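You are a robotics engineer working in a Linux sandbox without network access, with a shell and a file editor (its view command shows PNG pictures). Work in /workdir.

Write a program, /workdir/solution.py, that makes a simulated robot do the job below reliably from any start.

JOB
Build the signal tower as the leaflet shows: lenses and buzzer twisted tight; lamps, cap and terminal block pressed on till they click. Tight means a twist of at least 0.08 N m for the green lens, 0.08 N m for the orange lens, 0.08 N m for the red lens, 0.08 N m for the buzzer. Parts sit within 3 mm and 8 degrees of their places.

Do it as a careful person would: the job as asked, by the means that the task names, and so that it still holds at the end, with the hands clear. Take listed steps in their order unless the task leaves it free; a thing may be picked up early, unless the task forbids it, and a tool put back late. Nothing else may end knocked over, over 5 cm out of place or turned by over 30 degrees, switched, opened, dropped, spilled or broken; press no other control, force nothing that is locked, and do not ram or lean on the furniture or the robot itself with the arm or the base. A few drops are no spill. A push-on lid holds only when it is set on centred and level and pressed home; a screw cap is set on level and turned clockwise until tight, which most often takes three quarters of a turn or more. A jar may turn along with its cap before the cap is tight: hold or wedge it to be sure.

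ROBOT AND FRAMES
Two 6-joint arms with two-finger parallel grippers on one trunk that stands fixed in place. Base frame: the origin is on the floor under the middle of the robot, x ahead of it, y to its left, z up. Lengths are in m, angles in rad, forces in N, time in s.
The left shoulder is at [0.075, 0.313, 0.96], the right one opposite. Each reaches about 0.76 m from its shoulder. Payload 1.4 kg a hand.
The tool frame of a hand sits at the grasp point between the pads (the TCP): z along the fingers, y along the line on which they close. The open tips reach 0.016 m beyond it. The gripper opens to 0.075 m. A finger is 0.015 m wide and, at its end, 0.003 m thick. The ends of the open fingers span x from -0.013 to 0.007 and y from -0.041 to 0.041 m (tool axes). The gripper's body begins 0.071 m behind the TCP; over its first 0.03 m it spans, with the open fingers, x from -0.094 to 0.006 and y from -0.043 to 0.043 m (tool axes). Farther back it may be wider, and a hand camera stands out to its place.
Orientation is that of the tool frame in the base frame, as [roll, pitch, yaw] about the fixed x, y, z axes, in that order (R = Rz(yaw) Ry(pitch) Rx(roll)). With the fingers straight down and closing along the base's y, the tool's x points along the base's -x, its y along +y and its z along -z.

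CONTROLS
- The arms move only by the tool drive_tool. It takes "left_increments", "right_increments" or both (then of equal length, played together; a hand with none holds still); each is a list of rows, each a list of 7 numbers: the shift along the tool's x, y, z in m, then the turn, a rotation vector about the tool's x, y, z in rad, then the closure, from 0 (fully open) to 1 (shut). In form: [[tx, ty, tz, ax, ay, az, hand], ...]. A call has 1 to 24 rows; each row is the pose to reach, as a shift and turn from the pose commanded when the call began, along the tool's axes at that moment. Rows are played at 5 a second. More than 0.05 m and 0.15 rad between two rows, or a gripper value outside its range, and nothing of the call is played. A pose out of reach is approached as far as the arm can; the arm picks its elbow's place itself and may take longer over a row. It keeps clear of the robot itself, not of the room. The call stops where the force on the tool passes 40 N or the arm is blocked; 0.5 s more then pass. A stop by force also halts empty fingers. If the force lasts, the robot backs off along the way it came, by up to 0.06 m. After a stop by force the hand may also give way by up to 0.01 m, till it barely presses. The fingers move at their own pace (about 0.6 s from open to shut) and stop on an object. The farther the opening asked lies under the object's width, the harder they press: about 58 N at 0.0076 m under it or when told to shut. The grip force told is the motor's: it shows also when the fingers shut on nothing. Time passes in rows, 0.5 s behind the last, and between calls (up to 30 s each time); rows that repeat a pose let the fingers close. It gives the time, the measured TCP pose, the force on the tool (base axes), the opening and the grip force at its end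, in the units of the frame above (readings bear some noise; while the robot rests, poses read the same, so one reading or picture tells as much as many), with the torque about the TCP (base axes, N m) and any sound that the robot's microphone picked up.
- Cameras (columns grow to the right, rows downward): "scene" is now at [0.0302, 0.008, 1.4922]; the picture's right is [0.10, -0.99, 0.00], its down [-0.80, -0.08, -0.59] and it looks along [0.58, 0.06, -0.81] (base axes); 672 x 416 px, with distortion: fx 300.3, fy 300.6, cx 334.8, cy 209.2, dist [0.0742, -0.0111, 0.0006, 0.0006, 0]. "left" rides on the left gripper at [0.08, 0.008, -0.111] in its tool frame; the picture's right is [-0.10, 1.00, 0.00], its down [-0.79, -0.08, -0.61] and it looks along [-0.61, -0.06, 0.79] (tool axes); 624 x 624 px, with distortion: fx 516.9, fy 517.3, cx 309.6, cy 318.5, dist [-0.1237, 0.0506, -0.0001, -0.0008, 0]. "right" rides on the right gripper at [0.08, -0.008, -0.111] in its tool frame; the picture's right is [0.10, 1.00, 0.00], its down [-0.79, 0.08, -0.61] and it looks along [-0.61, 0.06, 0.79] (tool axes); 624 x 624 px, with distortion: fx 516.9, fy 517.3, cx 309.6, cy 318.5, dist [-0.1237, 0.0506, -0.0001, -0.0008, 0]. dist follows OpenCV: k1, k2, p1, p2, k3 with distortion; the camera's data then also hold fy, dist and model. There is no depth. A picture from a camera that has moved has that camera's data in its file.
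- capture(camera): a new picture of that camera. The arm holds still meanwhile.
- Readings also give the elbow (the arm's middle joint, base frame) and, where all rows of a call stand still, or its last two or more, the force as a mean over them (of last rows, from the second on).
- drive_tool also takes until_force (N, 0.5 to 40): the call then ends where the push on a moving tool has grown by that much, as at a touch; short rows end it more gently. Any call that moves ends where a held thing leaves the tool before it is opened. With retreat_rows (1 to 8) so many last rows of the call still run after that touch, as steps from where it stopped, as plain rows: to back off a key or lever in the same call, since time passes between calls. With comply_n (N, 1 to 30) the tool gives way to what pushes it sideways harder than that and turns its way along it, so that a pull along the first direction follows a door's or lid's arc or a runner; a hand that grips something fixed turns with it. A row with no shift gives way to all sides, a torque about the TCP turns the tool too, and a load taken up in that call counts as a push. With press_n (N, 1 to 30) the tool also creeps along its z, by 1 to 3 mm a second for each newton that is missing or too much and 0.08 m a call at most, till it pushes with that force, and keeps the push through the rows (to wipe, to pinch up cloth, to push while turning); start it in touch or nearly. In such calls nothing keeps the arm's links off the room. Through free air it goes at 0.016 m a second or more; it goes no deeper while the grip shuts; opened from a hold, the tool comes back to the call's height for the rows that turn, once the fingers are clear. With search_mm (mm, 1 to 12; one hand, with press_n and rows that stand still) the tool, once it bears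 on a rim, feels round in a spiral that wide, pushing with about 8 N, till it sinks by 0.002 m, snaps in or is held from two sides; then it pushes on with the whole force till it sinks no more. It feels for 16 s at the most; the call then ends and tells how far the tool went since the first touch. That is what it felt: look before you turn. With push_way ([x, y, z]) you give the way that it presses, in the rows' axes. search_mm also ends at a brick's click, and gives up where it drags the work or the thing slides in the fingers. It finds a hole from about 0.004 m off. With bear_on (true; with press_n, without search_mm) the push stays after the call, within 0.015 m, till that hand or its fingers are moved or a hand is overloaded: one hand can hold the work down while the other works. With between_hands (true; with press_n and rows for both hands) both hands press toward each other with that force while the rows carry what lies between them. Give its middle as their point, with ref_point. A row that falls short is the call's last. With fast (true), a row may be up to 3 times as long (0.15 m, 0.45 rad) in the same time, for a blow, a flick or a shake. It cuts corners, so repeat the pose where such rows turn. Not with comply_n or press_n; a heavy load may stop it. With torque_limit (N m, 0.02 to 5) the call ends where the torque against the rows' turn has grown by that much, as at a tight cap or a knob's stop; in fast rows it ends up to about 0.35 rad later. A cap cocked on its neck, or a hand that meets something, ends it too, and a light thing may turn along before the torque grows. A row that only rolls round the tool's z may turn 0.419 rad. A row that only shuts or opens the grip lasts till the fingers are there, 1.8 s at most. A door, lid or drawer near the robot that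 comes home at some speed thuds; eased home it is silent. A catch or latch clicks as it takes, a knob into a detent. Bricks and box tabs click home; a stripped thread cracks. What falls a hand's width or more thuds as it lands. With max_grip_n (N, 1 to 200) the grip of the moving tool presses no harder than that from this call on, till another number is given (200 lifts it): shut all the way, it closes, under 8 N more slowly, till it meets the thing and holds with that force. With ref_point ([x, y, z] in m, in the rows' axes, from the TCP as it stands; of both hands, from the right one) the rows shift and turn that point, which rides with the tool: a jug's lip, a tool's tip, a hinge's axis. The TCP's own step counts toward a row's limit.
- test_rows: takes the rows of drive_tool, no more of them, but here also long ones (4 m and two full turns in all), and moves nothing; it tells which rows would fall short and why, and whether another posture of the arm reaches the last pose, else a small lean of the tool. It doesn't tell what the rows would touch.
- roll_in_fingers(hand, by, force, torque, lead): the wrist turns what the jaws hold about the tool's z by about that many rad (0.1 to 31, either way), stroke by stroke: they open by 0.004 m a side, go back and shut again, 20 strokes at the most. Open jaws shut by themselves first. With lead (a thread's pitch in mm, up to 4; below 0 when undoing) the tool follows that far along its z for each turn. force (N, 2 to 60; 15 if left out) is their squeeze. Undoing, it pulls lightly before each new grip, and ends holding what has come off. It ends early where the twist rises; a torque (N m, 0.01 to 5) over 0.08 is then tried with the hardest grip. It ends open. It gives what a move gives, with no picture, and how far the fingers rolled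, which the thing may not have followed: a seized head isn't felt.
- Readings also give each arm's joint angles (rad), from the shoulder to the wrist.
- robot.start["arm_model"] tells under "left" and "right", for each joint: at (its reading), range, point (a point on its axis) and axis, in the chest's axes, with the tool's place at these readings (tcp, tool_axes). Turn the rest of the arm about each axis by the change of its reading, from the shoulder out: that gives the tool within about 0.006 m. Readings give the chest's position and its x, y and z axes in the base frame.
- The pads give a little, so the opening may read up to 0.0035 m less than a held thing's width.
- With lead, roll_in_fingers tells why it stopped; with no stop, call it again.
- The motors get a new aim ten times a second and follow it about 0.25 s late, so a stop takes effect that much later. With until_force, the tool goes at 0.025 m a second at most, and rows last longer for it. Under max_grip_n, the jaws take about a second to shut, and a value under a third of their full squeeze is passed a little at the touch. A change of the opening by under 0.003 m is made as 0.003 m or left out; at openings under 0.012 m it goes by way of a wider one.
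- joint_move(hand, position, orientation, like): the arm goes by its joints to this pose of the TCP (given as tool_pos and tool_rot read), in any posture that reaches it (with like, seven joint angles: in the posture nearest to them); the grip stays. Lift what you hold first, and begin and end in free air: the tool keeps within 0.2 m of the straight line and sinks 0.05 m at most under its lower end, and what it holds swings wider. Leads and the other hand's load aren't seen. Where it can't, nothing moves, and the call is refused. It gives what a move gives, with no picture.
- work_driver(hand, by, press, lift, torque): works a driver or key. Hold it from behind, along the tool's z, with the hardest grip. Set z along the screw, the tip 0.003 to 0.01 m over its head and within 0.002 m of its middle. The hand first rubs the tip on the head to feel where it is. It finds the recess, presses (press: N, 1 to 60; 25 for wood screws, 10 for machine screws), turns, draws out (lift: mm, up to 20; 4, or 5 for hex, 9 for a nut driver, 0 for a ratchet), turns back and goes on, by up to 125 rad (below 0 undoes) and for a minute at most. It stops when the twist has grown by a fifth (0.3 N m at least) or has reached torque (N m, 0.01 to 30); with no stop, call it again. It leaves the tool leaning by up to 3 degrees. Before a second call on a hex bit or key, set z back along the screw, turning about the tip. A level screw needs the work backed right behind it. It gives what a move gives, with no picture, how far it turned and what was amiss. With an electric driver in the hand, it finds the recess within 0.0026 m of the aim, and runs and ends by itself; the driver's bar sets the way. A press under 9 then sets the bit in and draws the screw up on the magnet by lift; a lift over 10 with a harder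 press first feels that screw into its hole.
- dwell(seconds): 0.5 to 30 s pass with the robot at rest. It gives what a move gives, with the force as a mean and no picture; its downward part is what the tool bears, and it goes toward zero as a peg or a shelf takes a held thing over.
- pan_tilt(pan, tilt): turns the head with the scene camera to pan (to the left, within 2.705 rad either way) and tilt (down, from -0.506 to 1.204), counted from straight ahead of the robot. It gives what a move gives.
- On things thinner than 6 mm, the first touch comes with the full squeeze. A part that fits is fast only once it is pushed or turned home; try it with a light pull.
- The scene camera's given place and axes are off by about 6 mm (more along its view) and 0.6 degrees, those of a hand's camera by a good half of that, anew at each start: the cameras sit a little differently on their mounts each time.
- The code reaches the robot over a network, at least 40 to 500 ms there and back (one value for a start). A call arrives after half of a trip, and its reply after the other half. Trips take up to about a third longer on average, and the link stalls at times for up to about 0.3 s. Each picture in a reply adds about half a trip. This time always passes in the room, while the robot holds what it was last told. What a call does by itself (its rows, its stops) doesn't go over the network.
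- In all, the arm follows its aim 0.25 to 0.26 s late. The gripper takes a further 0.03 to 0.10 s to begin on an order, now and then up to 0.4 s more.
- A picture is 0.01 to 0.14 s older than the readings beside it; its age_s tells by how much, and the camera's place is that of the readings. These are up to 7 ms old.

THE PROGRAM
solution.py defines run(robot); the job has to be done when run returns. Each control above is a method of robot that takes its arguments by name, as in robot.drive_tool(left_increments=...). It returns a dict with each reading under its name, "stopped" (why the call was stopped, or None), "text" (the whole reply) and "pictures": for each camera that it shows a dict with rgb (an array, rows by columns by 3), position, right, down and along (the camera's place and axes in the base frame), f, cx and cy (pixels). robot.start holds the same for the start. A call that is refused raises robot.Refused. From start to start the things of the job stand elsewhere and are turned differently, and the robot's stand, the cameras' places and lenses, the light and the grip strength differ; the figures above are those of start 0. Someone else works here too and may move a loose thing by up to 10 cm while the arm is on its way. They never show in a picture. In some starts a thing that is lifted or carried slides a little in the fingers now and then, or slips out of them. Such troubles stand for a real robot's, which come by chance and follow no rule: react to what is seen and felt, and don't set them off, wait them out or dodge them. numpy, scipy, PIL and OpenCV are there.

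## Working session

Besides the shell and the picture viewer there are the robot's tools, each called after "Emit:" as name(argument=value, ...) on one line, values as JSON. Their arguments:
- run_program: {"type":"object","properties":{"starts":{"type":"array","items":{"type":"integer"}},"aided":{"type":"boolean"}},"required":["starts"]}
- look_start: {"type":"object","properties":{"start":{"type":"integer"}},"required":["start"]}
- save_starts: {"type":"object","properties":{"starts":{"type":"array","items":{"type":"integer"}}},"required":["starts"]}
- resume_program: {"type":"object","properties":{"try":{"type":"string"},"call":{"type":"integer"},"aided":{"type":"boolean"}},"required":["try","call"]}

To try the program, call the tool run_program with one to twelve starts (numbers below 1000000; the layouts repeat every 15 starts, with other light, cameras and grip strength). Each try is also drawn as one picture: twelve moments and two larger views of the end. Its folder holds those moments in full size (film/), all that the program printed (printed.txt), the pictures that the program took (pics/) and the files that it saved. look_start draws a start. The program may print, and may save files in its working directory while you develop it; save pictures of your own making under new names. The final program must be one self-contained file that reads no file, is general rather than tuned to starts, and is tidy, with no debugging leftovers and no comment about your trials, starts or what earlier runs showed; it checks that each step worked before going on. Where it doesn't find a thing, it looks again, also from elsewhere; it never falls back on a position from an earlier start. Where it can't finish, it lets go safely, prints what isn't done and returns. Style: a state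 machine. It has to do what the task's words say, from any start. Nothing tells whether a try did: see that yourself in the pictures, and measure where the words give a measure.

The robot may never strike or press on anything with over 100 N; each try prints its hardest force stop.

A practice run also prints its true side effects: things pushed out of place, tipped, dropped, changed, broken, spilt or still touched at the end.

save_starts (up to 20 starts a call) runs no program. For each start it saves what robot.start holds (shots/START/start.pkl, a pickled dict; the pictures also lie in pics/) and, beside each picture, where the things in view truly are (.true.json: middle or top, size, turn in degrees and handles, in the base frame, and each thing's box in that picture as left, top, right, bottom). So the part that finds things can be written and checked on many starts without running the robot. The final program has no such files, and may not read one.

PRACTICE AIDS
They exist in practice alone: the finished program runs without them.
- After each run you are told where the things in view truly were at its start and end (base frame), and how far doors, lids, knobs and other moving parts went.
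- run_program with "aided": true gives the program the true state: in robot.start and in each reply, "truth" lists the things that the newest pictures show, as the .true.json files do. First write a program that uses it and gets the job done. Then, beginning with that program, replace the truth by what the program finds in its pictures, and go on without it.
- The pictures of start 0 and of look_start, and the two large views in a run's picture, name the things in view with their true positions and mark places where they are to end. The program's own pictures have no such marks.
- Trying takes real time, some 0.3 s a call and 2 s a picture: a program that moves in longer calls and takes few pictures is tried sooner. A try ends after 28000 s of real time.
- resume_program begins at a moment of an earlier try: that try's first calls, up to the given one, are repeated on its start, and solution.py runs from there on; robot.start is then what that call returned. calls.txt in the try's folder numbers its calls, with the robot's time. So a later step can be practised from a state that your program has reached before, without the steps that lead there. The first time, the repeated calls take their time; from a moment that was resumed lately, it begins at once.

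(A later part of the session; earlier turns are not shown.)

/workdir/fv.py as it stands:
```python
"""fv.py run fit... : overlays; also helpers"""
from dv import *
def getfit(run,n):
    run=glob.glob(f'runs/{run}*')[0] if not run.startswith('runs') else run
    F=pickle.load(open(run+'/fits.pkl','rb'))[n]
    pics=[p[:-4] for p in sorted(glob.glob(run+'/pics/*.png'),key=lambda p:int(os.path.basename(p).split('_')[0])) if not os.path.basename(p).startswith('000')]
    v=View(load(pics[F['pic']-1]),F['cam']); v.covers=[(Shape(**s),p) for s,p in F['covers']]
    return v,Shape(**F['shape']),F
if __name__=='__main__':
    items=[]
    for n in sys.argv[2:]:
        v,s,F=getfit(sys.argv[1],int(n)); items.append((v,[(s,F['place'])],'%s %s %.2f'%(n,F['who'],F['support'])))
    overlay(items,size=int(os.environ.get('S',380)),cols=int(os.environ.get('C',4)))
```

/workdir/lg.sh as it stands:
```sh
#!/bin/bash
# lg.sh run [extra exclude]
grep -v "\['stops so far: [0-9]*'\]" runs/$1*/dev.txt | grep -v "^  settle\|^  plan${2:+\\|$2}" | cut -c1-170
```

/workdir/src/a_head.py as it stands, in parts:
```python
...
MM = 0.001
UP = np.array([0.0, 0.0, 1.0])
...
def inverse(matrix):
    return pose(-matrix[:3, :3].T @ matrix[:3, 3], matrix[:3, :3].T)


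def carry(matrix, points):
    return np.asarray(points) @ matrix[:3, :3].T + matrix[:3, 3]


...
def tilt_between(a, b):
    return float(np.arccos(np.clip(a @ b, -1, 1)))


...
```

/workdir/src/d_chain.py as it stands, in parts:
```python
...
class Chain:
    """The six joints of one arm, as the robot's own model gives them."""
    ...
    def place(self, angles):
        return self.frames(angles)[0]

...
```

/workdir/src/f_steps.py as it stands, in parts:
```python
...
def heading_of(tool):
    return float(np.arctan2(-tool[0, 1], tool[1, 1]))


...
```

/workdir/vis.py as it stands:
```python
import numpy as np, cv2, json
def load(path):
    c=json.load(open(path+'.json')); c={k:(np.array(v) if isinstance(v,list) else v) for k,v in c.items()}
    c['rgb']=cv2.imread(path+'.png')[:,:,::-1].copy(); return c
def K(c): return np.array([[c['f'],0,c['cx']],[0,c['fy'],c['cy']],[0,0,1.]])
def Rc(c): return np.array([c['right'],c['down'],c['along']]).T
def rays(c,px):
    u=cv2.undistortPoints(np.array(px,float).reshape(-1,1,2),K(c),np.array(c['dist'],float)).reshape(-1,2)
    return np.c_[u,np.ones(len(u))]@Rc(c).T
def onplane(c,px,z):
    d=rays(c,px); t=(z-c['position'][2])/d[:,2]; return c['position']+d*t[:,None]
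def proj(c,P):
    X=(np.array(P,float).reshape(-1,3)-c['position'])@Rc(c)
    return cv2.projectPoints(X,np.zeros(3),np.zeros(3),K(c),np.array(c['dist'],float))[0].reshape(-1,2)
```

View /workdir/tmp/a.png

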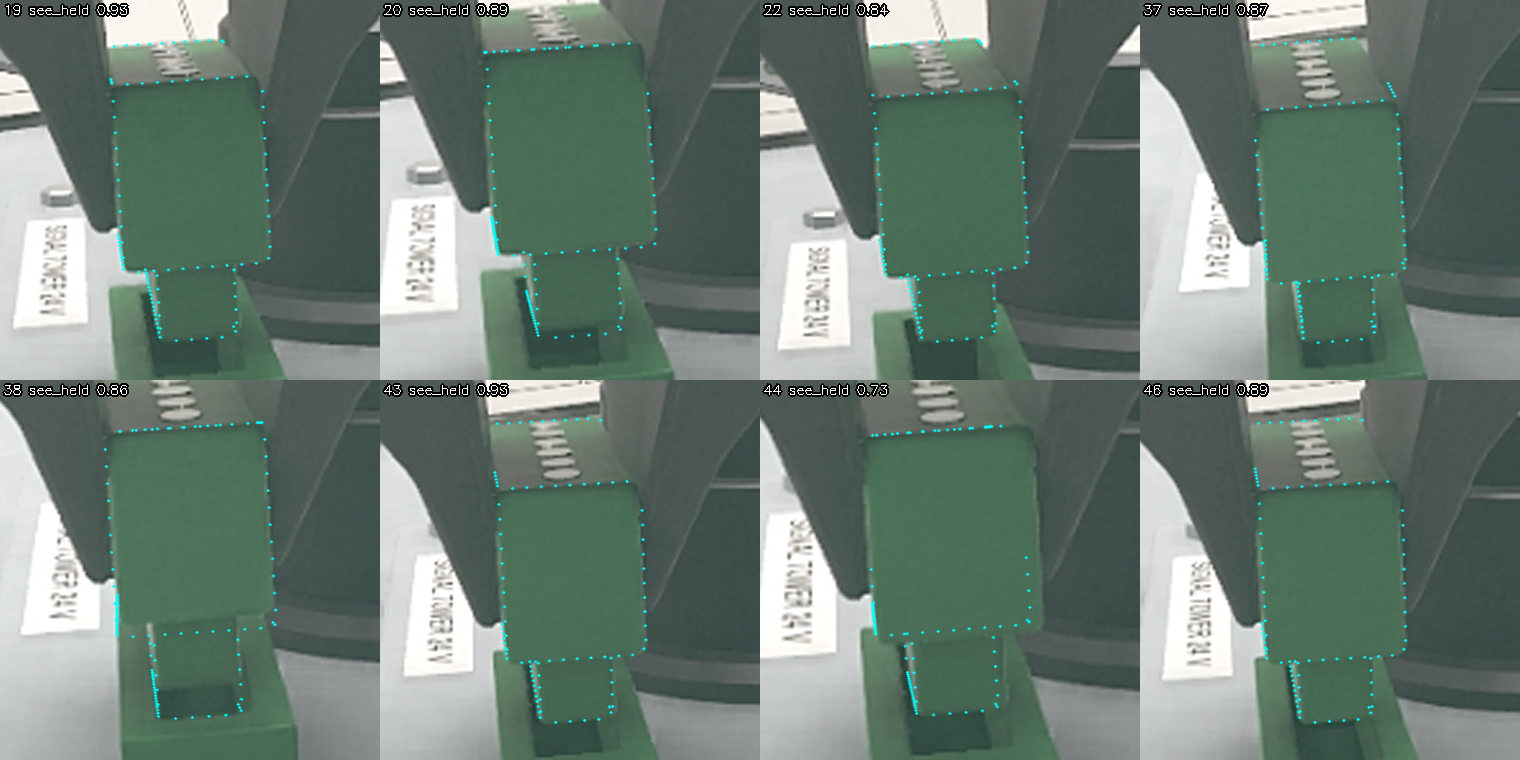

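```bash
cd /workdir; for r in runs/01[568]_*; do echo "== $r $(grep -m2 '  plan' $r/dev.txt | tail -1 | cut -c1-60)"; awk '/## choose 1 /{exit} /^    (line_up|seat|push)/{print}' $r/dev.txt | cut -c1-110 | head -9; done
```

```text
== runs/015_start0   plan left 0.8 -1.34 -0.379 part [466.6 -191.7 778.1] -1.32
    line_up [0.3 -0.1 11.6|0.1 -0.3 0.0] F [-1.2, 0.9, 0.3] Tz -0.05 w 0.0133 28
    seat [-0.4 0.0 7.5|0.3 0.2 0.0] F [-2.6, 0.4, 4.3] Tz 0.02 w 0.0133 28.2
    push 19 True [-1.2 0.6 0.4|0.3 0.2 0.3] F [0.1, 0.5, 1.0] Tz 0 w 0.0133 28.6
== runs/015_start1   plan right 0.55 0.562 0.302 part [409.2 -290.9 779.0] -1.0
    line_up [0.4 -0.2 11.7|-0.0 -0.5 0.2] F [0.2, -0.7, -0.8] Tz 0.02 w 0.0332 28.9
    seat [-4.6 -3.0 6.7|-1.1 1.4 0.0] F [1.6, 1.6, 1.1] Tz -0.01 w 0.0332 28.3
    push 19 False [0.3 0.5 7.2|-0.2 0.1 -0.0] F [0.6, 0.2, 0.4] Tz -0.03 w 0.0332 28.3
    line_up [0.0 -0.1 11.8|-0.0 0.2 0.2] F [0.2, -0.5, -0.3] Tz 0.01 w 0.0332 28
    seat [-1.9 -1.1 7.0|-0.7 0.8 -0.1] F [-5.5, -5.1, 2.9] Tz 0.01 w 0.0332 28.6
    push 24 False [0.5 0.2 6.4|-0.3 0.0 -0.0] F [1.3, 0.9, 0.8] Tz 0.01 w 0.0332 28.4
    line_up [-0.2 0.4 11.8|-0.3 0.1 -0.1] F [1.2, 1.1, -1.2] Tz -0.02 w 0.0332 28.3
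    seat [0.5 -0.6 1.2|-0.2 0.2 -0.3] F [-3.3, -3.0, 1.1] Tz 0.01 w 0.0332 27.7
    push 29 True [1.5 -0.6 0.0|-0.4 0.1 -0.3] F [-0.2, -1.4, 2.4] Tz -0.03 w 0.0332 28.6
== runs/015_start3   plan right 0.65 -1.17 -0.0598 part [407.2 -324.2 778.2] -1
    line_up [0.5 -0.5 9.6|1.3 0.1 -0.4] F [0.1, 1.4, -0.4] Tz 0.02 w 0.0133 28.3
    seat [-0.5 -1.1 1.2|0.2 0.3 -0.1] F [2.1, 1.0, 1.9] Tz -0.03 w 0.0133 28
    push 19 True [-0.2 0.3 0.3|0.1 0.4 -0.3] F [-3.0, -1.7, -0.8] Tz 0.02 w 0.0135 28.9
== runs/015_start4   plan right 0.65 1.27 1.24 part [384.9 -185.7 778.0] -1.86
    line_up [-0.2 -0.4 11.8|-0.4 -0.1 -0.4] F [9.0, 9.1, -1.6] Tz 0.08 w 0.0133 26.2
    seat [-1.2 -0.1 4.5|-0.8 0.5 -0.1] F [-3.1, -1.8, 1.3] Tz -0.02 w 0.0133 26.1
    push 19 True [-0.1 -0.2 -0.3|-0.5 -0.0 -0.3] F [-8.2, -8.3, -2.3] Tz -0.01 w 0.0133 26.8
== runs/016_start1   plan right 0.5 0.0286 0.627 part [410.0 -290.0 778.0] 0
== runs/016_start2   plan right 0.35 0.255 -0.298 part [404.8 -273.2 778.1] -1.
    line_up [0.6 0.6 11.8|0.2 -0.0 -0.2] F [0.0, 0.8, -0.1] Tz -0.01 w 0.0333 28.1
    seat [1.0 0.4 5.8|0.2 -0.5 -0.0] F [1.5, 1.3, 3.5] Tz 0.05 w 0.0333 28.6
    push 19 False [1.2 0.0 6.4|0.2 -0.6 -0.2] F [5.6, 4.6, 0.3] Tz 0 w 0.0333 27.8
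    line_up [-0.1 -0.3 11.9|-0.0 -0.2 -0.1] F [-1.8, -0.4, 0.3] Tz 0 w 0.0333 28.8
    seat [0.6 -0.7 0.9|-0.3 -0.0 -0.3] F [0.3, 0.7, 1.1] Tz -0.03 w 0.0333 28.2
    push 24 True [0.7 0.0 0.0|-0.0 -0.1 -0.2] F [1.3, 1.5, -0.1] Tz 0.01 w 0.0333 28.6
== runs/016_start5   plan left 0.45 -0.152 0.0804 part [348.4 -34.6 779.4] -1.7
    line_up [-0.5 0.2 12.6|0.0 -0.3 -0.2] F [0.2, -0.7, 0.7] Tz 0.03 w 0.0333 28.6
    seat [0.0 0.1 -0.3|-0.0 0.1 -0.0] F [-1.2, 0.0, 3.9] Tz 0 w 0.0333 28.4
    push 19 True [0.8 0.8 -0.4|0.2 -0.2 0.2] F [0.5, -0.4, -2.5] Tz 0.01 w 0.0333 28.3
== runs/016_start7   plan right 0.35 -0.0656 -0.615 part [452.3 -261.9 777.7] 1
    line_up [0.0 0.3 11.7|0.5 0.4 -0.2] F [-1.3, -0.5, 1.4] Tz 0.02 w 0.0335 26.4
    seat [-1.0 0.0 5.9|0.2 -0.0 -0.0] F [-0.1, -0.2, 3.3] Tz 0 w 0.0335 26
    push 19 False [0.5 -0.2 6.5|-0.0 -0.5 0.2] F [-1.3, -0.7, 2.7] Tz 0.02 w 0.0335 26.3
    line_up [-0.2 -0.3 11.4|-0.0 0.3 -0.1] F [-1.1, -2.1, -0.6] Tz -0.01 w 0.0335 25.8
    seat [0.8 0.3 4.9|0.3 -0.2 0.1] F [-1.9, -1.5, 3.0] Tz 0 w 0.0335 26.2
    push 24 True [1.4 -2.0 -1.9|-0.8 -0.3 0.2] F [3.6, 2.7, 1.2] Tz -0.09 w 0.0335 26.3
== runs/018_start0   plan left 0.8 -1.35 -0.391 part [467.6 -192.9 778.1] -1.32
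    line_up [-0.3 -0.3 11.6|0.6 0.1 -0.1] F [-1.4, 0.1, -1.1] Tz 0.03 w 0.0133 28
    seat [1.5 -1.5 8.3|-0.1 -0.1 -0.1] F [0.1, 0.0, 2.2] Tz -0.04 w 0.0133 28.2
    push 19 False [4.7 -2.3 9.5|-0.4 -0.7 -0.2] F [-2.6, 0.5, 2.2] Tz -0.01 w 0.0133 27.7
    line_up [-0.0 -0.3 10.9|-0.1 -0.1 -0.8] F [-1.0, 1.2, -0.3] Tz -0.04 w 0.0133 27.8
    seat [0.9 -0.7 8.1|-0.2 -0.5 -0.1] F [0.2, -0.7, 2.7] Tz -0.01 w 0.0133 28.2
    push 24 False [1.3 -0.5 7.0|-0.3 -0.5 -0.2] F [-2.0, 0.4, 6.5] Tz -0.02 w 0.0133 28.1
    line_up [-0.1 -0.2 11.4|0.7 -0.3 0.4] F [-0.7, 0.5, -0.4] Tz 0.01 w 0.0133 28
    seat [-2.1 2.1 4.0|0.4 1.0 0.1] F [1.0, -0.8, 0.3] Tz 0.02 w 0.0133 27.9
    push 29 False [-0.8 1.6 2.6|0.2 0.5 0.1] F [2.6, 0.3, 0.0] Tz -0.05 w 0.0133 28.1
== runs/018_start1   plan right 0.55 0.474 0.245 part [410.5 -290.2 778.1] -1.0
    line_up [0.3 -0.3 12.2|-0.2 -0.1 0.2] F [-0.7, 0.6, 0.6] Tz 0.03 w 0.0332 29.4
    seat [-0.4 -0.8 1.4|-0.3 0.0 0.0] F [-0.5, -0.9, 2.1] Tz 0.01 w 0.0332 29.3
    push 19 True [0.3 0.1 0.5|-0.1 -0.2 -0.1] F [1.7, 0.3, -0.2] Tz 0.03 w 0.0332 28.6
== runs/018_start10   plan left 0.35 0.00873 0.0813 part [323.4 -76.2 778.3] 1.6
    line_up [-0.5 0.3 10.9|-0.0 0.1 -0.5] F [-0.5, -0.5, 0.9] Tz -0.01 w 0.0335 27.6
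    seat [-0.5 0.3 1.2|-0.0 -0.0 -0.2] F [1.4, -1.1, 4.1] Tz -0.04 w 0.0335 27
    push 19 True [0.1 0.2 -0.0|-0.0 -0.1 0.1] F [-1.9, 0.6, -0.2] Tz 0.02 w 0.0335 27.3
== runs/018_start11   plan right 0.7 0.149 0.908 part [380.2 -234.5 777.6] -1.47
    line_up [0.0 -0.5 10.2|-0.5 0.3 0.3] F [0.4, -0.8, -0.9] Tz -0.01 w 0.0335 27.4
    seat [-0.6 -0.9 5.8|-0.2 0.2 -0.1] F [-2.1, -0.3, 4.0] Tz 0.01 w 0.0335 27.4
    push 19 False [-0.7 -0.0 6.2|0.1 0.2 -0.1] F [-4.4, -2.9, 2.0] Tz -0.04 w 0.0335 26.8
    line_up [-0.0 -0.1 10.4|-0.0 0.1 -0.0] F [0.5, 0.2, 0.5] Tz 0.03 w 0.0335 26.9
    seat [1.1 0.5 7.4|-0.0 -0.4 -0.1] F [1.5, 0.4, 3.8] Tz -0.01 w 0.0335 26.7
    push 24 False [1.8 2.1 8.9|0.6 -0.8 -0.1] F [7.2, 2.9, 0.8] Tz -0.02 w 0.0335 27.3
    line_up [0.3 0.2 11.1|-0.1 0.0 0.0] F [0.7, -0.3, -0.1] Tz -0.01 w 0.0335 27
    seat [-1.1 -0.8 4.7|-0.2 0.3 -0.2] F [4.0, 1.7, 1.3] Tz -0.05 w 0.0335 27
    push 29 True [-1.5 -0.1 -0.6|0.3 -0.5 -0.3] F [-13.6, -7.5, 5.7] Tz 0 w 0.0335 27.1
== runs/018_start12   plan right 0.45 -0.32 0.798 part [455.1 -198.5 778.2] 1.25
    line_up [0.6 0.3 11.8|-0.4 -0.1 -0.1] F [-1.7, -2.1, 0.6] Tz 0 w 0.0334 25.9
    seat [0.3 -0.1 6.0|-0.3 -0.1 -0.1] F [0.9, 0.5, 3.9] Tz 0.01 w 0.0334 26.1
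    push 19 True [-0.1 -0.1 -0.6|0.1 -0.1 -0.2] F [0.5, 0.8, -0.6] Tz -0.08 w 0.0334 30
== runs/018_start13   plan right 0.7 1.13 0.571 part [428.3 -230.3 778.0] 1.16
    line_up [-0.3 -0.4 5.8|0.5 -0.1 -0.2] F [6.1, 4.3, 0.4] Tz -0.01 w 0.0133 27.5
    seat [-0.1 -0.9 4.0|-0.3 0.3 -0.3] F [2.3, 1.4, 2.1] Tz -0.03 w 0.0133 27.7
    push 19 True [-0.7 -0.9 -0.1|-0.0 0.2 -0.3] F [-3.8, -1.3, -2.5] Tz -0.05 w 0.0133 27.6
== runs/018_start14   plan left 0.35 -1.55 -0.359 part [343.7 -114.1 778.2] 1.59
    line_up [-0.1 0.3 10.4|0.1 0.0 -0.2] F [-0.7, 1.3, 0.1] Tz -0.03 w 0.0135 26.1
    seat [-0.8 -0.0 4.0|0.3 0.1 -0.2] F [1.4, -0.6, -0.7] Tz -0.01 w 0.0135 26.8
    push 19 True [-0.0 0.1 0.8|0.5 0.2 -0.1] F [0.8, 0.4, -3.6] Tz 0.03 w 0.0135 26.8
== runs/018_start3   plan right 0.65 -1.17 -0.0507 part [405.4 -327.1 778.2] -1
    line_up [-0.3 0.3 11.2|0.1 -0.1 0.1] F [-0.1, -0.4, -0.3] Tz 0.01 w 0.0133 27.6
    seat [-1.5 -0.1 1.8|-0.1 0.7 0.2] F [1.4, 2.2, 0.9] Tz -0.02 w 0.0133 28.4
    push 19 True [-1.0 0.2 0.6|0.2 0.4 -0.3] F [-4.6, -4.0, -0.2] Tz 0.06 w 0.0135 27.8
== runs/018_start4   plan right 0.7 1.27 1.24 part [383.7 -183.6 778.2] 1.3
    line_up [0.6 0.4 11.5|0.3 1.1 0.3] F [-0.5, -0.4, 1.6] Tz -0.02 w 0.0133 26.7
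    seat [0.1 0.1 5.4|-0.2 0.4 -0.1] F [-2.4, -3.3, 3.6] Tz 0.01 w 0.0133 25.9
    push 19 False [-0.3 -0.5 2.0|0.1 -0.1 0.1] F [-3.4, -3.9, 0.7] Tz 0 w 0.0133 26.7
    line_up [0.4 0.7 12.9|-0.1 0.3 0.1] F [-0.5, -0.1, -0.1] Tz -0.02 w 0.0133 26
    seat [-1.2 -1.4 1.0|-0.4 0.6 -0.0] F [-0.4, 0.0, 2.2] Tz 0.01 w 0.0133 26.5
    push 24 True [-0.3 -1.2 0.5|0.0 -0.0 -0.2] F [-5.5, -6.8, -1.0] Tz 0.03 w 0.0133 26.1
== runs/018_start6   plan right 0.65 -1.32 0.151 part [434.6 -344.4 778.3] -1.3
    line_up [-0.0 -0.7 11.4|0.1 0.0 0.1] F [-1.1, 0.1, -1.0] Tz 0.02 w 0.0133 27.5
    seat [-1.6 -1.8 6.5|-0.4 0.9 -0.0] F [0.8, -0.7, 1.5] Tz 0.01 w 0.0133 27.6
    push 19 True [-0.4 -0.8 0.8|-0.1 0.6 -0.2] F [-1.7, -0.7, -2.1] Tz -0.06 w 0.0133 27.9
== runs/018_start8   plan right 0.35 0.0813 1.57 part [317.6 -256.8 777.8] 1.64
    line_up [-0.2 -0.3 6.4|0.7 -0.3 -0.4] F [-0.5, 1.9, -0.4] Tz -0.02 w 0.0331 25.8
    seat [0.2 -1.0 1.0|-0.0 -0.2 -0.1] F [1.8, 0.9, 4.3] Tz -0.02 w 0.0331 26.4
    push 19 True [0.2 -0.3 0.1|0.3 -0.2 -0.0] F [2.2, 3.4, 0.0] Tz 0 w 0.0331 26
== runs/018_start9   plan right 0.35 -0.23 1.92 part [349.6 -303.5 778.4] 1.33
    line_up [0.1 -0.5 11.3|-0.7 -0.6 -0.1] F [-2.4, -0.8, -0.1] Tz -0.02 w 0.0333 30.2
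    seat [-0.3 -0.4 1.0|0.0 -0.1 -0.1] F [3.2, 1.9, 2.4] Tz 0.02 w 0.0333 29.7
    push 19 True [0.0 0.1 0.4|0.2 -0.1 -0.2] F [1.7, 1.8, -0.2] Tz -0.03 w 0.0333 29.5
```

```bash
cd /workdir; ./lg.sh 018_start0 | tail -45; tail -5 runs/018_start0/calls.txt | cut -c1-300
```

```text
## seat 0 terminal block call 116 foot [534.0 86.1]
    seat [-2.2 1.1 2.3|0.5 0.6 -0.0] F [3.0, -0.8, 2.3] Tz 0.08 w 0.0133 28
## press 0 terminal block call 120 foot [534.0 86.1]
    push 32 False [-1.5 1.0 2.5|0.3 0.0 -0.2] F [-3.6, 1.6, 1.8] Tz -0.01 w 0.0133 27.8
    press [-1.5 1.0 2.5|0.3 0.0 -0.2] F [-3.6, 1.6, 1.8] Tz -0.01 w 0.0133 27.8
## back_off 0 terminal block call 121 foot [534.0 86.1]
  fit 61 see_held [0.4 -0.2 -0.4|0.2 0.7 -0.1] sup 0.92 sc 0.48 n 124 0.2s
  fit 62 see_held [0.6 -0.3 -0.4|0.2 0.8 -0.1] sup 0.93 sc 0.48 n 128 0.2s
  fit 63 see_tower [0.6 0.9 -0.1|-0.5 0.1 0.0] sup 0.92 sc 0.75 n 146 0.3s
    back_off [-1.1 0.5 11.8|0.4 1.2 -0.0] F [0.7, -0.9, -1.4] Tz -0.01 w 0.0133 27.8
## line_up 0 terminal block call 124 foot [534.4 86.5]
  fit 64 see_held [-0.1 -0.0 0.1|0.0 -0.3 -0.1] sup 0.87 sc 0.45 n 120 0.2s
  fit 65 see_held [-0.4 0.2 0.3|-0.2 -0.7 -0.0] sup 0.88 sc 0.46 n 128 0.3s
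  fit 66 see_tower [-0.7 -0.4 -0.3|-0.7 0.0 0.0] sup 0.93 sc 0.78 n 147 0.3s
    line_up [0.2 0.3 11.2|-0.0 -0.1 0.2] F [0.0, 0.3, -0.1] Tz 0 w 0.0133 27.8
## seat 0 terminal block call 127 foot [533.9 86.0]
    seat [-1.9 1.9 2.2|0.5 0.3 0.2] F [1.7, -1.2, 0.9] Tz 0.04 w 0.0133 27.7
## press 0 terminal block call 131 foot [533.9 86.0]
    push 32 False [-1.5 0.9 2.3|0.2 -0.2 -0.1] F [-2.9, 0.6, 1.3] Tz 0.04 w 0.0133 28.4
    press [-1.5 0.9 2.3|0.2 -0.2 -0.1] F [-2.9, 0.6, 1.3] Tz 0.04 w 0.0133 28.4
## back_off 0 terminal block call 132 foot [533.9 86.0]
  fit 67 see_held [0.2 -0.0 -0.1|-0.0 0.3 0.2] sup 0.95 sc 0.48 n 128 0.3s
  fit 68 see_held [0.3 -0.0 -0.2|-0.0 0.3 0.2] sup 0.95 sc 0.48 n 128 0.2s
  fit 69 see_tower [0.6 0.7 0.1|-0.6 0.1 0.0] sup 0.94 sc 0.77 n 139 0.2s
    back_off [-1.4 0.6 11.5|0.3 0.7 0.0] F [-0.2, 0.3, -1.0] Tz 0.01 w 0.0133 27.8
## line_up 0 terminal block call 135 foot [534.2 86.3]
  fit 70 see_held [0.1 -0.2 -0.1|0.2 0.2 -0.3] sup 0.89 sc 0.46 n 120 0.3s
  fit 71 see_held [0.2 -0.2 -0.2|0.2 0.3 -0.2] sup 0.91 sc 0.45 n 128 0.3s
  fit 72 see_tower [0.0 -0.1 -0.2|-0.7 0.1 0.0] sup 0.96 sc 0.78 n 140 0.3s
    line_up [-0.2 0.4 10.4|0.2 0.3 -0.2] F [-1.8, 0.2, 0.7] Tz 0.02 w 0.0133 27.7
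## seat 0 terminal block call 141 foot [534.0 86.2]
    seat [-2.1 1.0 4.7|0.3 0.6 -0.1] F [1.6, -1.8, 2.5] Tz 0.03 w 0.0133 27.6
## press 0 terminal block call 143 foot [534.0 86.2]
  !! 144 drive_tool ['stopped in row 2 (left hand): the force on the tool passed its limit at 40 N (the readings'] tool [485.9 141.3 783.3] w 0.0133
    push 32 False [-1.1 0.3 2.5|0.3 0.4 -0.1] F [0.8, 0.4, -0.1] Tz -0.02 w 0.0133 27.8
    press [-1.1 0.3 2.5|0.3 0.4 -0.1] F [0.8, 0.4, -0.1] Tz -0.02 w 0.0133 27.8
## back_off 0 terminal block call 144 foot [534.0 86.2]
  fit 73 see_held [0.0 0.1 0.1|-0.2 -0.1 0.3] sup 0.95 sc 0.49 n 120 0.2s
  fit 74 see_held [0.0 0.1 0.1|-0.2 -0.2 0.3] sup 0.94 sc 0.49 n 128 0.2s
  fit 75 see_tower [0.2 0.0 0.2|-0.7 0.0 0.0] sup 0.95 sc 0.77 n 148 0.2s
    back_off [-2.9 1.1 11.4|0.1 0.7 0.1] F [2.6, -1.1, -2.0] Tz -0.01 w 0.0133 28.2
## give_up 0 terminal block call 147 foot [534.0 86.1]
left off [0.0, -0.1, 0.5, 0.5, 1.3, 0.9] gain [-0.4, 1.0, -0.3, -0.1, -0.7, 0.6] play 0.00183
right off [0.0, 0.2, -0.2, 0.0, 1.5, 2.1] gain [-0.1, 0.1, -0.4, 0.1, -0.5, 0.9] play 0.00202
END done 0
156 329.0 s drive_tool
157 330.2 s drive_tool
158 333.2 s drive_tool
159 334.9 s drive_tool
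160 336.5 s joint_move
```

View /workdir/runs/018_start0/film/09_238s.png

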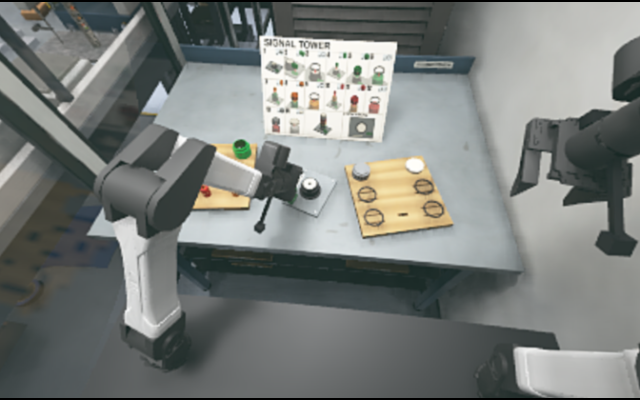

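```bash
cd /workdir; cat dv.py; cat > t29.py <<'EOF'
from fv import *
JL,CH=pickle.load(open(glob.glob('runs/'+sys.argv[1]+'*')[0]+'/joints.pkl','rb'))
def chain(side):
    c=Chain.__new__(Chain); c.__dict__.update(CH[side]); return c
if __name__=='__main__':
  for j in JL:
    if sys.argv[2] in j['st']:
        T=chain(j['side']).place(j['m1'])
        print(j['call'],j['step'],j['side'],j['st'][-3:],(T[:3,3]*1e3).round(1),'pitch %.2f'%tilt_between(-T[:3,2],UP),'head %.2f'%heading_of(T),np.degrees(j['m1']).round(0),j['w'],j['g'],j['F'])
EOF
python3 t29.py 018_start0 press; python3 t29.py 015_start0 press | head -2
```

```text
"""dev helpers around the sources"""
import os
os.environ["OPENBLAS_NUM_THREADS"]="1"
import glob,pickle,json,sys,time
for _f in sorted(glob.glob('/workdir/src/*.py')): exec(compile(open(_f).read(),_f,'exec'))
np.set_printoptions(precision=2,suppress=True,linewidth=170)
from vis import load
def overlay(items,out='tmp/a.png',size=380,cols=5,gamma=0.7):
    """items: (view,[(shape,place)],label)"""
    ims=[]
    for v,things,label in items:
        px=[v.outline(s,p,1.5*MM)[1] for s,p in things]; allp=np.vstack(px+[v.project(things[0][1][:3,3])[None]])
        im=(255*(v.rgb[:,:,::-1]/255.)**gamma).astype('u1'); c=(allp.min(0)+allp.max(0))/2; h=np.ptp(allp,axis=0).max()/2+15; k=size/2/h
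        if v.rgb.shape[0]==v.rgb.shape[1]: k=-k
        M=np.array([[k,0,size/2-k*c[0]],[0,k,size/2-k*c[1]]]); im=cv2.warpAffine(im,M,(size,size),flags=cv2.INTER_CUBIC)
        for p,col in zip(px,[(255,255,0),(255,0,255),(0,255,255)]*3):
            for q in p@M[:,:2].T+M[:,2]: cv2.circle(im,(int(q[0]*16),int(q[1]*16)),13,col,-1,cv2.LINE_AA,4)
        cv2.putText(im,label,(3,14),0,0.45,(0,0,0),3); cv2.putText(im,label,(3,14),0,0.45,(255,255,255),1); ims.append(im)
    while len(ims)%cols and len(ims)>cols: ims.append(ims[0]*0)
    cv2.imwrite(out,np.vstack([np.hstack(ims[i:i+cols]) for i in range(0,len(ims),cols)]))
def show(d): return '%s mm %s deg'%(np.round(d[:3]*1e3,1),np.round(np.degrees(d[3:]),1))
64 0 left ['press', 'push', 'push'] [491.1 137.3 788.3] pitch 0.84 head -0.37 [ 20.  32. 125. -25.  88.  -0.] 0.0133 27.7 [-2.6, 0.5, 2.2]
77 0 left ['press', 'push', 'push'] [488.1 138.7 785.2] pitch 0.78 head -0.34 [ 21.  32. 123. -20.  91.   1.] 0.0133 28.1 [-2.0, 0.4, 6.5]
96 0 left ['press', 'push', 'push'] [484.7 139.6 781.1] pitch 0.71 head -0.37 [ 20.  33. 119. -13.  88.   0.] 0.0133 28.1 [2.6, 0.3, 0.0]
110 0 left ['press', 'push', 'push'] [484.2 140.  780.6] pitch 0.72 head -0.37 [ 20.  33. 120. -14.  88.   0.] 0.0133 28.6 [0.1, -0.3, 1.4]
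121 0 left ['press', 'push', 'push'] [485.  140.6 780.6] pitch 0.70 head -0.37 [ 20.  33. 119. -12.  88.  -0.] 0.0133 27.8 [-3.6, 1.6, 1.8]
132 0 left ['press', 'push', 'push'] [484.3 139.9 780.5] pitch 0.71 head -0.37 [ 20.  33. 120. -14.  88.  -0.] 0.0133 28.4 [-2.9, 0.6, 1.3]
144 0 left ['press', 'push', 'push'] [484.2 138.9 781. ] pitch 0.71 head -0.37 [ 20.  33. 120. -13.  88.   0.] 0.0133 27.8 [0.8, 0.4, -0.1]Traceback (most recent call last):
  File "/workdir/t29.py", line 2, in <module>
    JL,CH=pickle.load(open(glob.glob('runs/'+sys.argv[1]+'*')[0]+'/joints.pkl','rb'))
                      ~~~~^^^^^^^^^^^^^^^^^^^^^^^^^^^^^^^^^^^^^^^^^^^^^^^^^^^^^^^^^^
FileNotFoundError: [Errno 2] No such file or directory: 'runs/015_start0/joints.pkl'
```

```bash
cd /workdir; cat > t30.py <<'EOF'
from fv import *
for run in sorted(sum((glob.glob('runs/'+a) for a in sys.argv[1:]),[])):
    FF=pickle.load(open(run+'/fits.pkl','rb')); print(run)
    for F in FF:
        if F['who']=='see_held' and F['step']==0 and F['args'][0]<0.01:
            tool=F['covers'][0][1]; H=inverse(F['place'])@tool
            print('  ',F['n'],(carry(H,np.array([[5.1,0,16.9],[-7.5,0,13.1],[0,0,0]])*MM)*1e3).round(1).tolist(),'pitch %.1f'%np.degrees(tilt_between(-H[:3,2],UP)))
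EOF
python3 t30.py 018_start0 018_start4 018_start11 018_start3
```

```text
runs/018_start0
   13 [[-1.0, -0.1, -16.9], [5.0, -0.2, -5.2], [-9.7, -0.1, -1.5]] pitch 46.3
   16 [[-0.7, -0.1, -17.0], [5.3, -0.1, -5.2], [-9.4, -0.0, -1.6]] pitch 46.4
   19 [[-0.5, -0.1, -17.0], [5.5, 0.0, -5.2], [-9.2, 0.1, -1.6]] pitch 46.4
   22 [[-1.1, -0.1, -17.6], [5.3, -0.1, -6.1], [-9.1, -0.1, -1.8]] pitch 43.7
   25 [[-0.6, 0.1, -17.7], [5.9, 0.3, -6.3], [-8.6, -0.1, -1.9]] pitch 43.6
   28 [[-0.4, 0.2, -17.7], [6.1, 0.4, -6.3], [-8.3, -0.1, -2.0]] pitch 43.6
   31 [[-0.9, 0.3, -18.4], [6.1, 0.4, -7.3], [-8.2, -0.1, -2.3]] pitch 41.0
   34 [[-0.8, 0.3, -18.4], [6.2, 0.4, -7.3], [-8.0, -0.1, -2.3]] pitch 40.9
   37 [[-0.7, 0.3, -18.5], [6.4, 0.4, -7.4], [-7.9, -0.1, -2.4]] pitch 40.9
   40 [[2.5, 0.2, -16.2], [7.2, 0.6, -3.9], [-7.7, 0.0, -1.9]] pitch 52.4
   43 [[-2.1, -0.1, -18.2], [5.0, 0.1, -7.1], [-9.2, 0.2, -2.1]] pitch 40.6
   46 [[-2.0, -0.1, -18.2], [5.1, 0.2, -7.1], [-9.1, 0.2, -2.1]] pitch 40.6
   49 [[-2.0, -0.1, -18.3], [5.1, 0.2, -7.3], [-9.0, 0.3, -2.2]] pitch 40.3
   52 [[-2.2, -0.1, -18.2], [4.9, 0.2, -7.1], [-9.4, 0.3, -2.0]] pitch 40.7
   55 [[-2.1, -0.2, -18.2], [5.0, 0.1, -7.2], [-9.2, 0.2, -2.1]] pitch 40.5
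   58 [[-1.9, -0.2, -18.6], [5.4, 0.0, -7.6], [-8.7, 0.2, -2.3]] pitch 39.7
   61 [[-2.1, -0.1, -18.3], [5.0, 0.1, -7.2], [-9.2, 0.2, -2.1]] pitch 40.4
   64 [[-2.1, -0.1, -18.4], [5.1, 0.2, -7.3], [-9.1, 0.3, -2.2]] pitch 40.2
   67 [[-2.2, -0.1, -18.2], [4.9, 0.1, -7.2], [-9.3, 0.2, -2.1]] pitch 40.4
   70 [[-2.3, -0.1, -18.1], [4.8, 0.2, -7.0], [-9.4, 0.3, -2.0]] pitch 40.7
   73 [[-2.3, -0.1, -18.2], [4.8, 0.1, -7.1], [-9.4, 0.3, -2.0]] pitch 40.5
runs/018_start11
   13 [[-0.1, 0.9, -14.3], [-0.3, 7.6, -3.0], [0.3, -6.8, 1.6]] pitch 42.6
   16 [[-0.1, 1.4, -14.4], [-0.2, 8.0, -3.1], [0.3, -6.4, 1.4]] pitch 43.1
   19 [[-0.1, 1.5, -14.6], [-0.2, 8.1, -3.2], [0.3, -6.3, 1.3]] pitch 43.2
   22 [[-0.1, 1.4, -14.5], [-0.2, 8.0, -3.1], [0.3, -6.4, 1.3]] pitch 43.2
   25 [[-0.0, 1.5, -14.6], [-0.1, 8.1, -3.2], [0.3, -6.3, 1.2]] pitch 43.3
   28 [[-0.0, 1.4, -14.6], [-0.1, 8.0, -3.2], [0.3, -6.4, 1.2]] pitch 43.3
runs/018_start3
   13 [[-0.8, -0.2, -14.2], [6.8, -0.1, -3.5], [-7.2, 0.2, 2.2]] pitch 38.0
   16 [[-0.6, -0.1, -14.3], [7.0, 0.0, -3.6], [-6.9, 0.4, 2.2]] pitch 38.0
   19 [[-0.4, -0.1, -14.3], [7.2, 0.2, -3.6], [-6.8, 0.5, 2.1]] pitch 38.1
   22 [[-0.6, -0.1, -14.3], [7.0, 0.2, -3.6], [-7.0, 0.5, 2.1]] pitch 38.0
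   25 [[-0.7, -0.1, -14.3], [6.9, 0.2, -3.5], [-7.1, 0.5, 2.2]] pitch 38.0
runs/018_start4
   13 [[-0.9, -0.4, -13.1], [6.1, -0.8, -2.0], [-8.2, -0.4, 3.0]] pitch 41.2
   16 [[-1.3, -0.3, -13.0], [5.7, -0.6, -1.9], [-8.6, -0.5, 3.0]] pitch 41.2
   19 [[-0.9, -0.2, -13.1], [6.0, -0.4, -1.9], [-8.2, -0.1, 3.0]] pitch 41.2
   22 [[-1.0, -0.2, -13.1], [6.0, -0.1, -1.9], [-8.3, 0.2, 3.0]] pitch 41.2
   25 [[-0.7, -0.1, -13.2], [6.3, -0.1, -2.0], [-8.0, 0.2, 2.9]] pitch 41.4
   28 [[-0.6, -0.1, -13.2], [6.4, -0.1, -2.0], [-7.9, 0.3, 2.8]] pitch 41.4
   31 [[-0.5, -0.2, -13.2], [6.4, -0.1, -2.0], [-7.9, 0.3, 2.8]] pitch 41.4
```

```bash
cd /workdir; grep -A12 "## take 0" runs/018_start0/dev.txt | cut -c1-150| head -8; python3 t29.py 018_start0 take | cut -c1-170; for s in 9 10; do grep -B4 "XX take" runs/018_start$s/dev.txt | cut -c1-150; done;  python3 t29.py 018_start9 take_hold | cut -c1-170 | head -20;
```

```text
## take 0 terminal block call 38 foot [533.5 86.3]
  fit 12 see_part [-1.1 -0.4 -0.5|-0.2 0.1 -0.2] sup 0.92 sc 0.60 n 160 0.3s
  settle 5 [-0.7 0.3 -1.4|-0.1 -0.2 -0.3] trim [-0.3 0.2 -1.5]
    take [-33.3 -329.7 15.6|0.2 0.6 -53.9] F [-1.5, 0.1, -0.8] Tz 0 w 0.0133 27.8
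## bring 0 terminal block call 48 foot [533.5 86.3]
  fit 13 see_held [-1.2 0.5 0.2|0.1 0.4 -0.9] sup 0.82 sc 0.54 n 137 0.3s
  fit 14 see_held [-1.4 0.7 0.3|0.1 0.5 -0.9] sup 0.83 sc 0.54 n 138 0.3s
  fit 15 see_tower [-0.1 0.6 -0.1|0.1 0.1 0.0] sup 0.90 sc 0.74 n 314 0.5s
39 0 left ['g', 'take', 'set_opening'] [ 455.6 -163.2  821.5] pitch 0.83 head -1.37 [ 45.  57.  66.  15.  66. -25.] 0.0382 0.1 [-1.7, 1.6, -0.4]
40 0 left ['travel', 'move', 'glide'] [ 461.8 -186.6  808.4] pitch 0.84 head -1.38 [ 46.  64.  56.  17.  66. -24.] 0.0382 0.2 [-2.2, 3.5, 0.4]
42 0 left ['settle', 'move', 'glide'] [ 460.  -186.9  788.1] pitch 0.83 head -1.38 [ 46.  66.  57.  15.  66. -24.] 0.0382 0.0 [-2.1, 1.5, 0.3]
43 0 left ['settle', 'move', 'glide'] [ 459.4 -188.6  787.9] pitch 0.84 head -1.38 [ 46.  66.  57.  14.  67. -23.] 0.0382 0.0 [0.2, 0.2, 0.2]
44 0 left ['settle', 'move', 'glide'] [ 458.7 -187.4  783.9] pitch 0.83 head -1.37 [ 46.  66.  58.  14.  67. -23.] 0.0382 0.0 [0.9, -0.9, 0.1]
45 0 left ['settle', 'move', 'glide'] [ 459.7 -186.4  783.8] pitch 0.83 head -1.37 [ 46.  66.  58.  14.  67. -23.] 0.0382 0.0 [-0.4, 0.3, -0.1]
46 0 left ['settle', 'move', 'glide'] [ 459.9 -185.8  783.7] pitch 0.83 head -1.37 [ 46.  66.  58.  14.  67. -23.] 0.0382 0.1 [-1.0, 0.7, 0.4]
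47 0 left ['take', 'take_hold', 'grip'] [ 460.2 -184.9  782. ] pitch 0.83 head -1.37 [ 46.  66.  58.  14.  67. -23.] 0.0137 23.8 [-10.0, 8.2, 1.9]
48 0 left ['take', 'move', 'glide'] [ 457.8 -183.   800.1] pitch 0.82 head -1.37 [ 46.  64.  57.  17.  67. -23.] 0.0133 27.8 [-1.5, 0.1, -0.8]
  plan right 0.35 -0.239 0.517 part [406.5 -408.0 771.7] 1.33
## take 7 joint ring call 291 foot [523.1 -36.6]
  fit 89 see_part [-0.3 0.0 0.0|-0.6 0.4 0.0] sup 0.74 sc 0.50 n 437 0.2s
  settle 2 [0.4 -0.1 0.9|-0.1 -0.4 -0.0] trim [-0.5 0.7 -1.4]
  XX take 7 joint ring Setback("the fingers didn't shut on it")
--
  plan right 0.4 -0.242 0.517 part [407.3 -407.9 772.1] 1.33
## take 7 joint ring call 307 foot [525.5 -34.8]
  fit 93 see_part [-0.4 -0.2 -0.3|-0.5 0.2 -0.0] sup 0.81 sc 0.53 n 453 0.4s
  settle 2 [0.6 0.2 0.0|0.2 -0.2 0.0] trim [-0.1 -0.0 -1.4]
  XX take 7 joint ring Setback("the fingers didn't shut on it")
--
  plan right 0.4 -0.244 0.515 part [330.7 -388.5 772.3] 1.33
## take 10 joint ring call 446 foot [523.8 -37.4]
  fit 133 see_part [-0.6 -0.7 0.0|-0.4 0.1 -0.0] sup 0.80 sc 0.51 n 441 0.5s
  settle 2 [0.3 0.3 -0.1|0.2 -0.1 -0.1] trim [-0.0 0.2 -0.8]
  XX take 10 joint ring Setback("the fingers didn't shut on it")
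  plan left 0.35 0.0329 -0.347 part [400.1 12.8 771.8] 1.61
## take 1 joint ring call 63 foot [436.4 163.8]
  fit 23 see_part [-0.2 0.1 -0.0|0.1 0.3 0.0] sup 0.78 sc 0.50 n 423 0.3s
  settle 2 [0.7 -0.2 0.6|-0.2 -0.5 -0.1] trim [-1.1 0.6 -2.4]
  XX take 1 joint ring Setback("the fingers didn't shut on it")
40 0 right ['take', 'take_hold', 'grip'] [ 344.9 -300.7  785.5] pitch 0.43 head -0.23 [  1.  10. 145.   1.  96.  13.] 0.0333 25.9 [-0.2, 0.3, 0.1]
68 1 right ['take', 'take_hold', 'grip'] [ 443.1 -231.4  783.2] pitch 0.42 head -0.24 [ 12.  29. 117.  12.  99.  24.] 0.0571 0.0 [-1.8, -0.7, 0.9]
69 1 right ['take', 'take_hold', 'grip'] [ 443.2 -231.6  783.3] pitch 0.42 head -0.24 [ 12.  29. 117.  11.  99.  23.] 0.0551 13.9 [-1.3, 0.1, 0.0]
93 2 left ['take', 'take_hold', 'grip'] [378.3 310.5 788.4] pitch 0.49 head 0.06 [ -3.  14. 140.  -2.  88.   2.] 0.0252 28.9 [-0.4, -1.0, -0.2]
118 3 left ['take', 'take_hold', 'grip'] [561.4 156.5 789. ] pitch 0.54 head -0.24 [15. 48. 85. 17. 89.  3.] 0.0571 0.0 [-4.9, 1.5, 0.1]
119 3 left ['take', 'take_hold', 'grip'] [561.3 155.9 789.3] pitch 0.54 head -0.24 [16. 48. 85. 17. 89.  3.] 0.0554 13.7 [-0.1, 0.7, 0.3]
181 4 right ['take', 'take_hold', 'grip'] [ 366. -210.  783.] pitch 0.41 head 0.72 [ 16.  18. 135.   6.  82. -25.] 0.0571 0.1 [-1.1, -0.7, 0.8]
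182 4 right ['take', 'take_hold', 'grip'] [ 366.1 -210.4  783. ] pitch 0.41 head 0.72 [ 16.  18. 135.   6.  82. -25.] 0.0547 13.5 [0.6, 0.5, -0.4]
206 5 right ['take', 'take_hold', 'grip'] [395.6 153.3 800.6] pitch 0.49 head 0.91 [54. 59. 59. 34. 92.  1.] 0.0252 29.5 [3.8, 5.3, -0.7]
233 6 left ['take', 'take_hold', 'grip'] [465.8 232.8 788.3] pitch 0.58 head -0.13 [  9.  27. 123.  -3.  89.   2.] 0.0564 0.2 [-1.5, 0.1, 1.0]
234 6 left ['take', 'take_hold', 'grip'] [465.7 232.5 788.3] pitch 0.58 head -0.13 [  9.  27. 123.  -3.  89.   2.] 0.0554 8.5 [-0.3, 0.9, -0.1]
235 6 left ['take', 'take_hold', 'grip'] [465.7 232.5 788.3] pitch 0.58 head -0.13 [  9.  27. 123.  -3.  89.   2.] 0.0554 8.7 [-0.5, 0.1, 0.0]
297 7 right ['take', 'take_hold', 'grip'] [ 398.8 -412.8  784.2] pitch 0.42 head -0.24 [-18.  23. 127.   6.  90.  -4.] 0.0598 14.5 [-2.7, 1.3, 1.1]
313 7 right ['take', 'take_hold', 'grip'] [ 398.8 -411.7  784. ] pitch 0.47 head -0.25 [-18.  22. 130.   2.  90.  -4.] 0.0598 14.1 [-0.8, -0.8, 1.1]
329 7 right ['take', 'take_hold', 'grip'] [ 398.5 -411.1  783.3] pitch 0.42 head -0.25 [-18.  23. 126.   6.  90.  -4.] 0.0558 5.8 [-1.0, 0.4, -0.2]
330 7 right ['take', 'take_hold', 'grip'] [ 398.3 -411.4  783.3] pitch 0.42 head -0.25 [-18.  23. 126.   6.  90.  -4.] 0.0551 13.1 [-1.0, -0.3, 0.6]
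364 8 left ['take', 'take_hold', 'grip'] [385.3 219.7 787.1] pitch 0.57 head -0.20 [ 13.  15. 141.  -9.  89.   3.] 0.0252 28.2 [4.0, -0.3, 0.3]
391 9 left ['take', 'take_hold', 'grip'] [535.2 332.9 787.9] pitch 0.63 head 0.09 [ -5.  37. 107.  -0.  89.   1.] 0.0571 0.1 [1.0, -0.1, -2.5]
392 9 left ['take', 'take_hold', 'grip'] [534.9 333.  787.5] pitch 0.63 head 0.09 [ -5.  37. 107.  -0.  89.   1.] 0.0554 14.6 [0.6, -0.2, 1.0]
452 10 right ['take', 'take_hold', 'grip'] [ 320.3 -393.4  784.3] pitch 0.46 head -0.25 [-19.   8. 149.  -3.  89.  -5.] 0.0598 12.5 [4.0, -1.5, 0.2]
```

```bash
cd /workdir; grep -B12 "XX take" runs/018_start9/dev.txt | cut -c1-150 | head -14; S=500 C=3 python3 fv.py 018_start9 87 88 89 93 97 133
```

```text
## check 6 orange lens call 283 foot [523.1 -36.6]
  fit 85 check [0.0 -0.2 0.2|-0.1 0.2 -0.0] sup 0.97 sc 0.64 n 445 0.3s
## choose 7 joint ring call 284 foot [523.1 -36.6]
  plan right 0.35 -0.31 0.517 part [407.7 -411.1 772.0] 0
## approach 7 joint ring call 284 foot [523.1 -36.6]
  fit 86 see_part [-1.4 2.6 -0.0|-0.8 0.6 -0.0] sup 0.82 sc 0.56 n 352 0.3s
  fit 87 approach [0.3 -0.1 -0.3|0.4 1.0 76.3] sup 0.80 sc 0.54 n 183 0.8s
  fit 88 see_part [-0.2 0.6 -0.5|-0.8 0.4 -0.0] sup 0.78 sc 0.54 n 373 0.2s
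  plan right 0.35 -0.239 0.517 part [406.5 -408.0 771.7] 1.33
## take 7 joint ring call 291 foot [523.1 -36.6]
  fit 89 see_part [-0.3 0.0 0.0|-0.6 0.4 0.0] sup 0.74 sc 0.50 n 437 0.2s
  settle 2 [0.4 -0.1 0.9|-0.1 -0.4 -0.0] trim [-0.5 0.7 -1.4]
  XX take 7 joint ring Setback("the fingers didn't shut on it")
--
```

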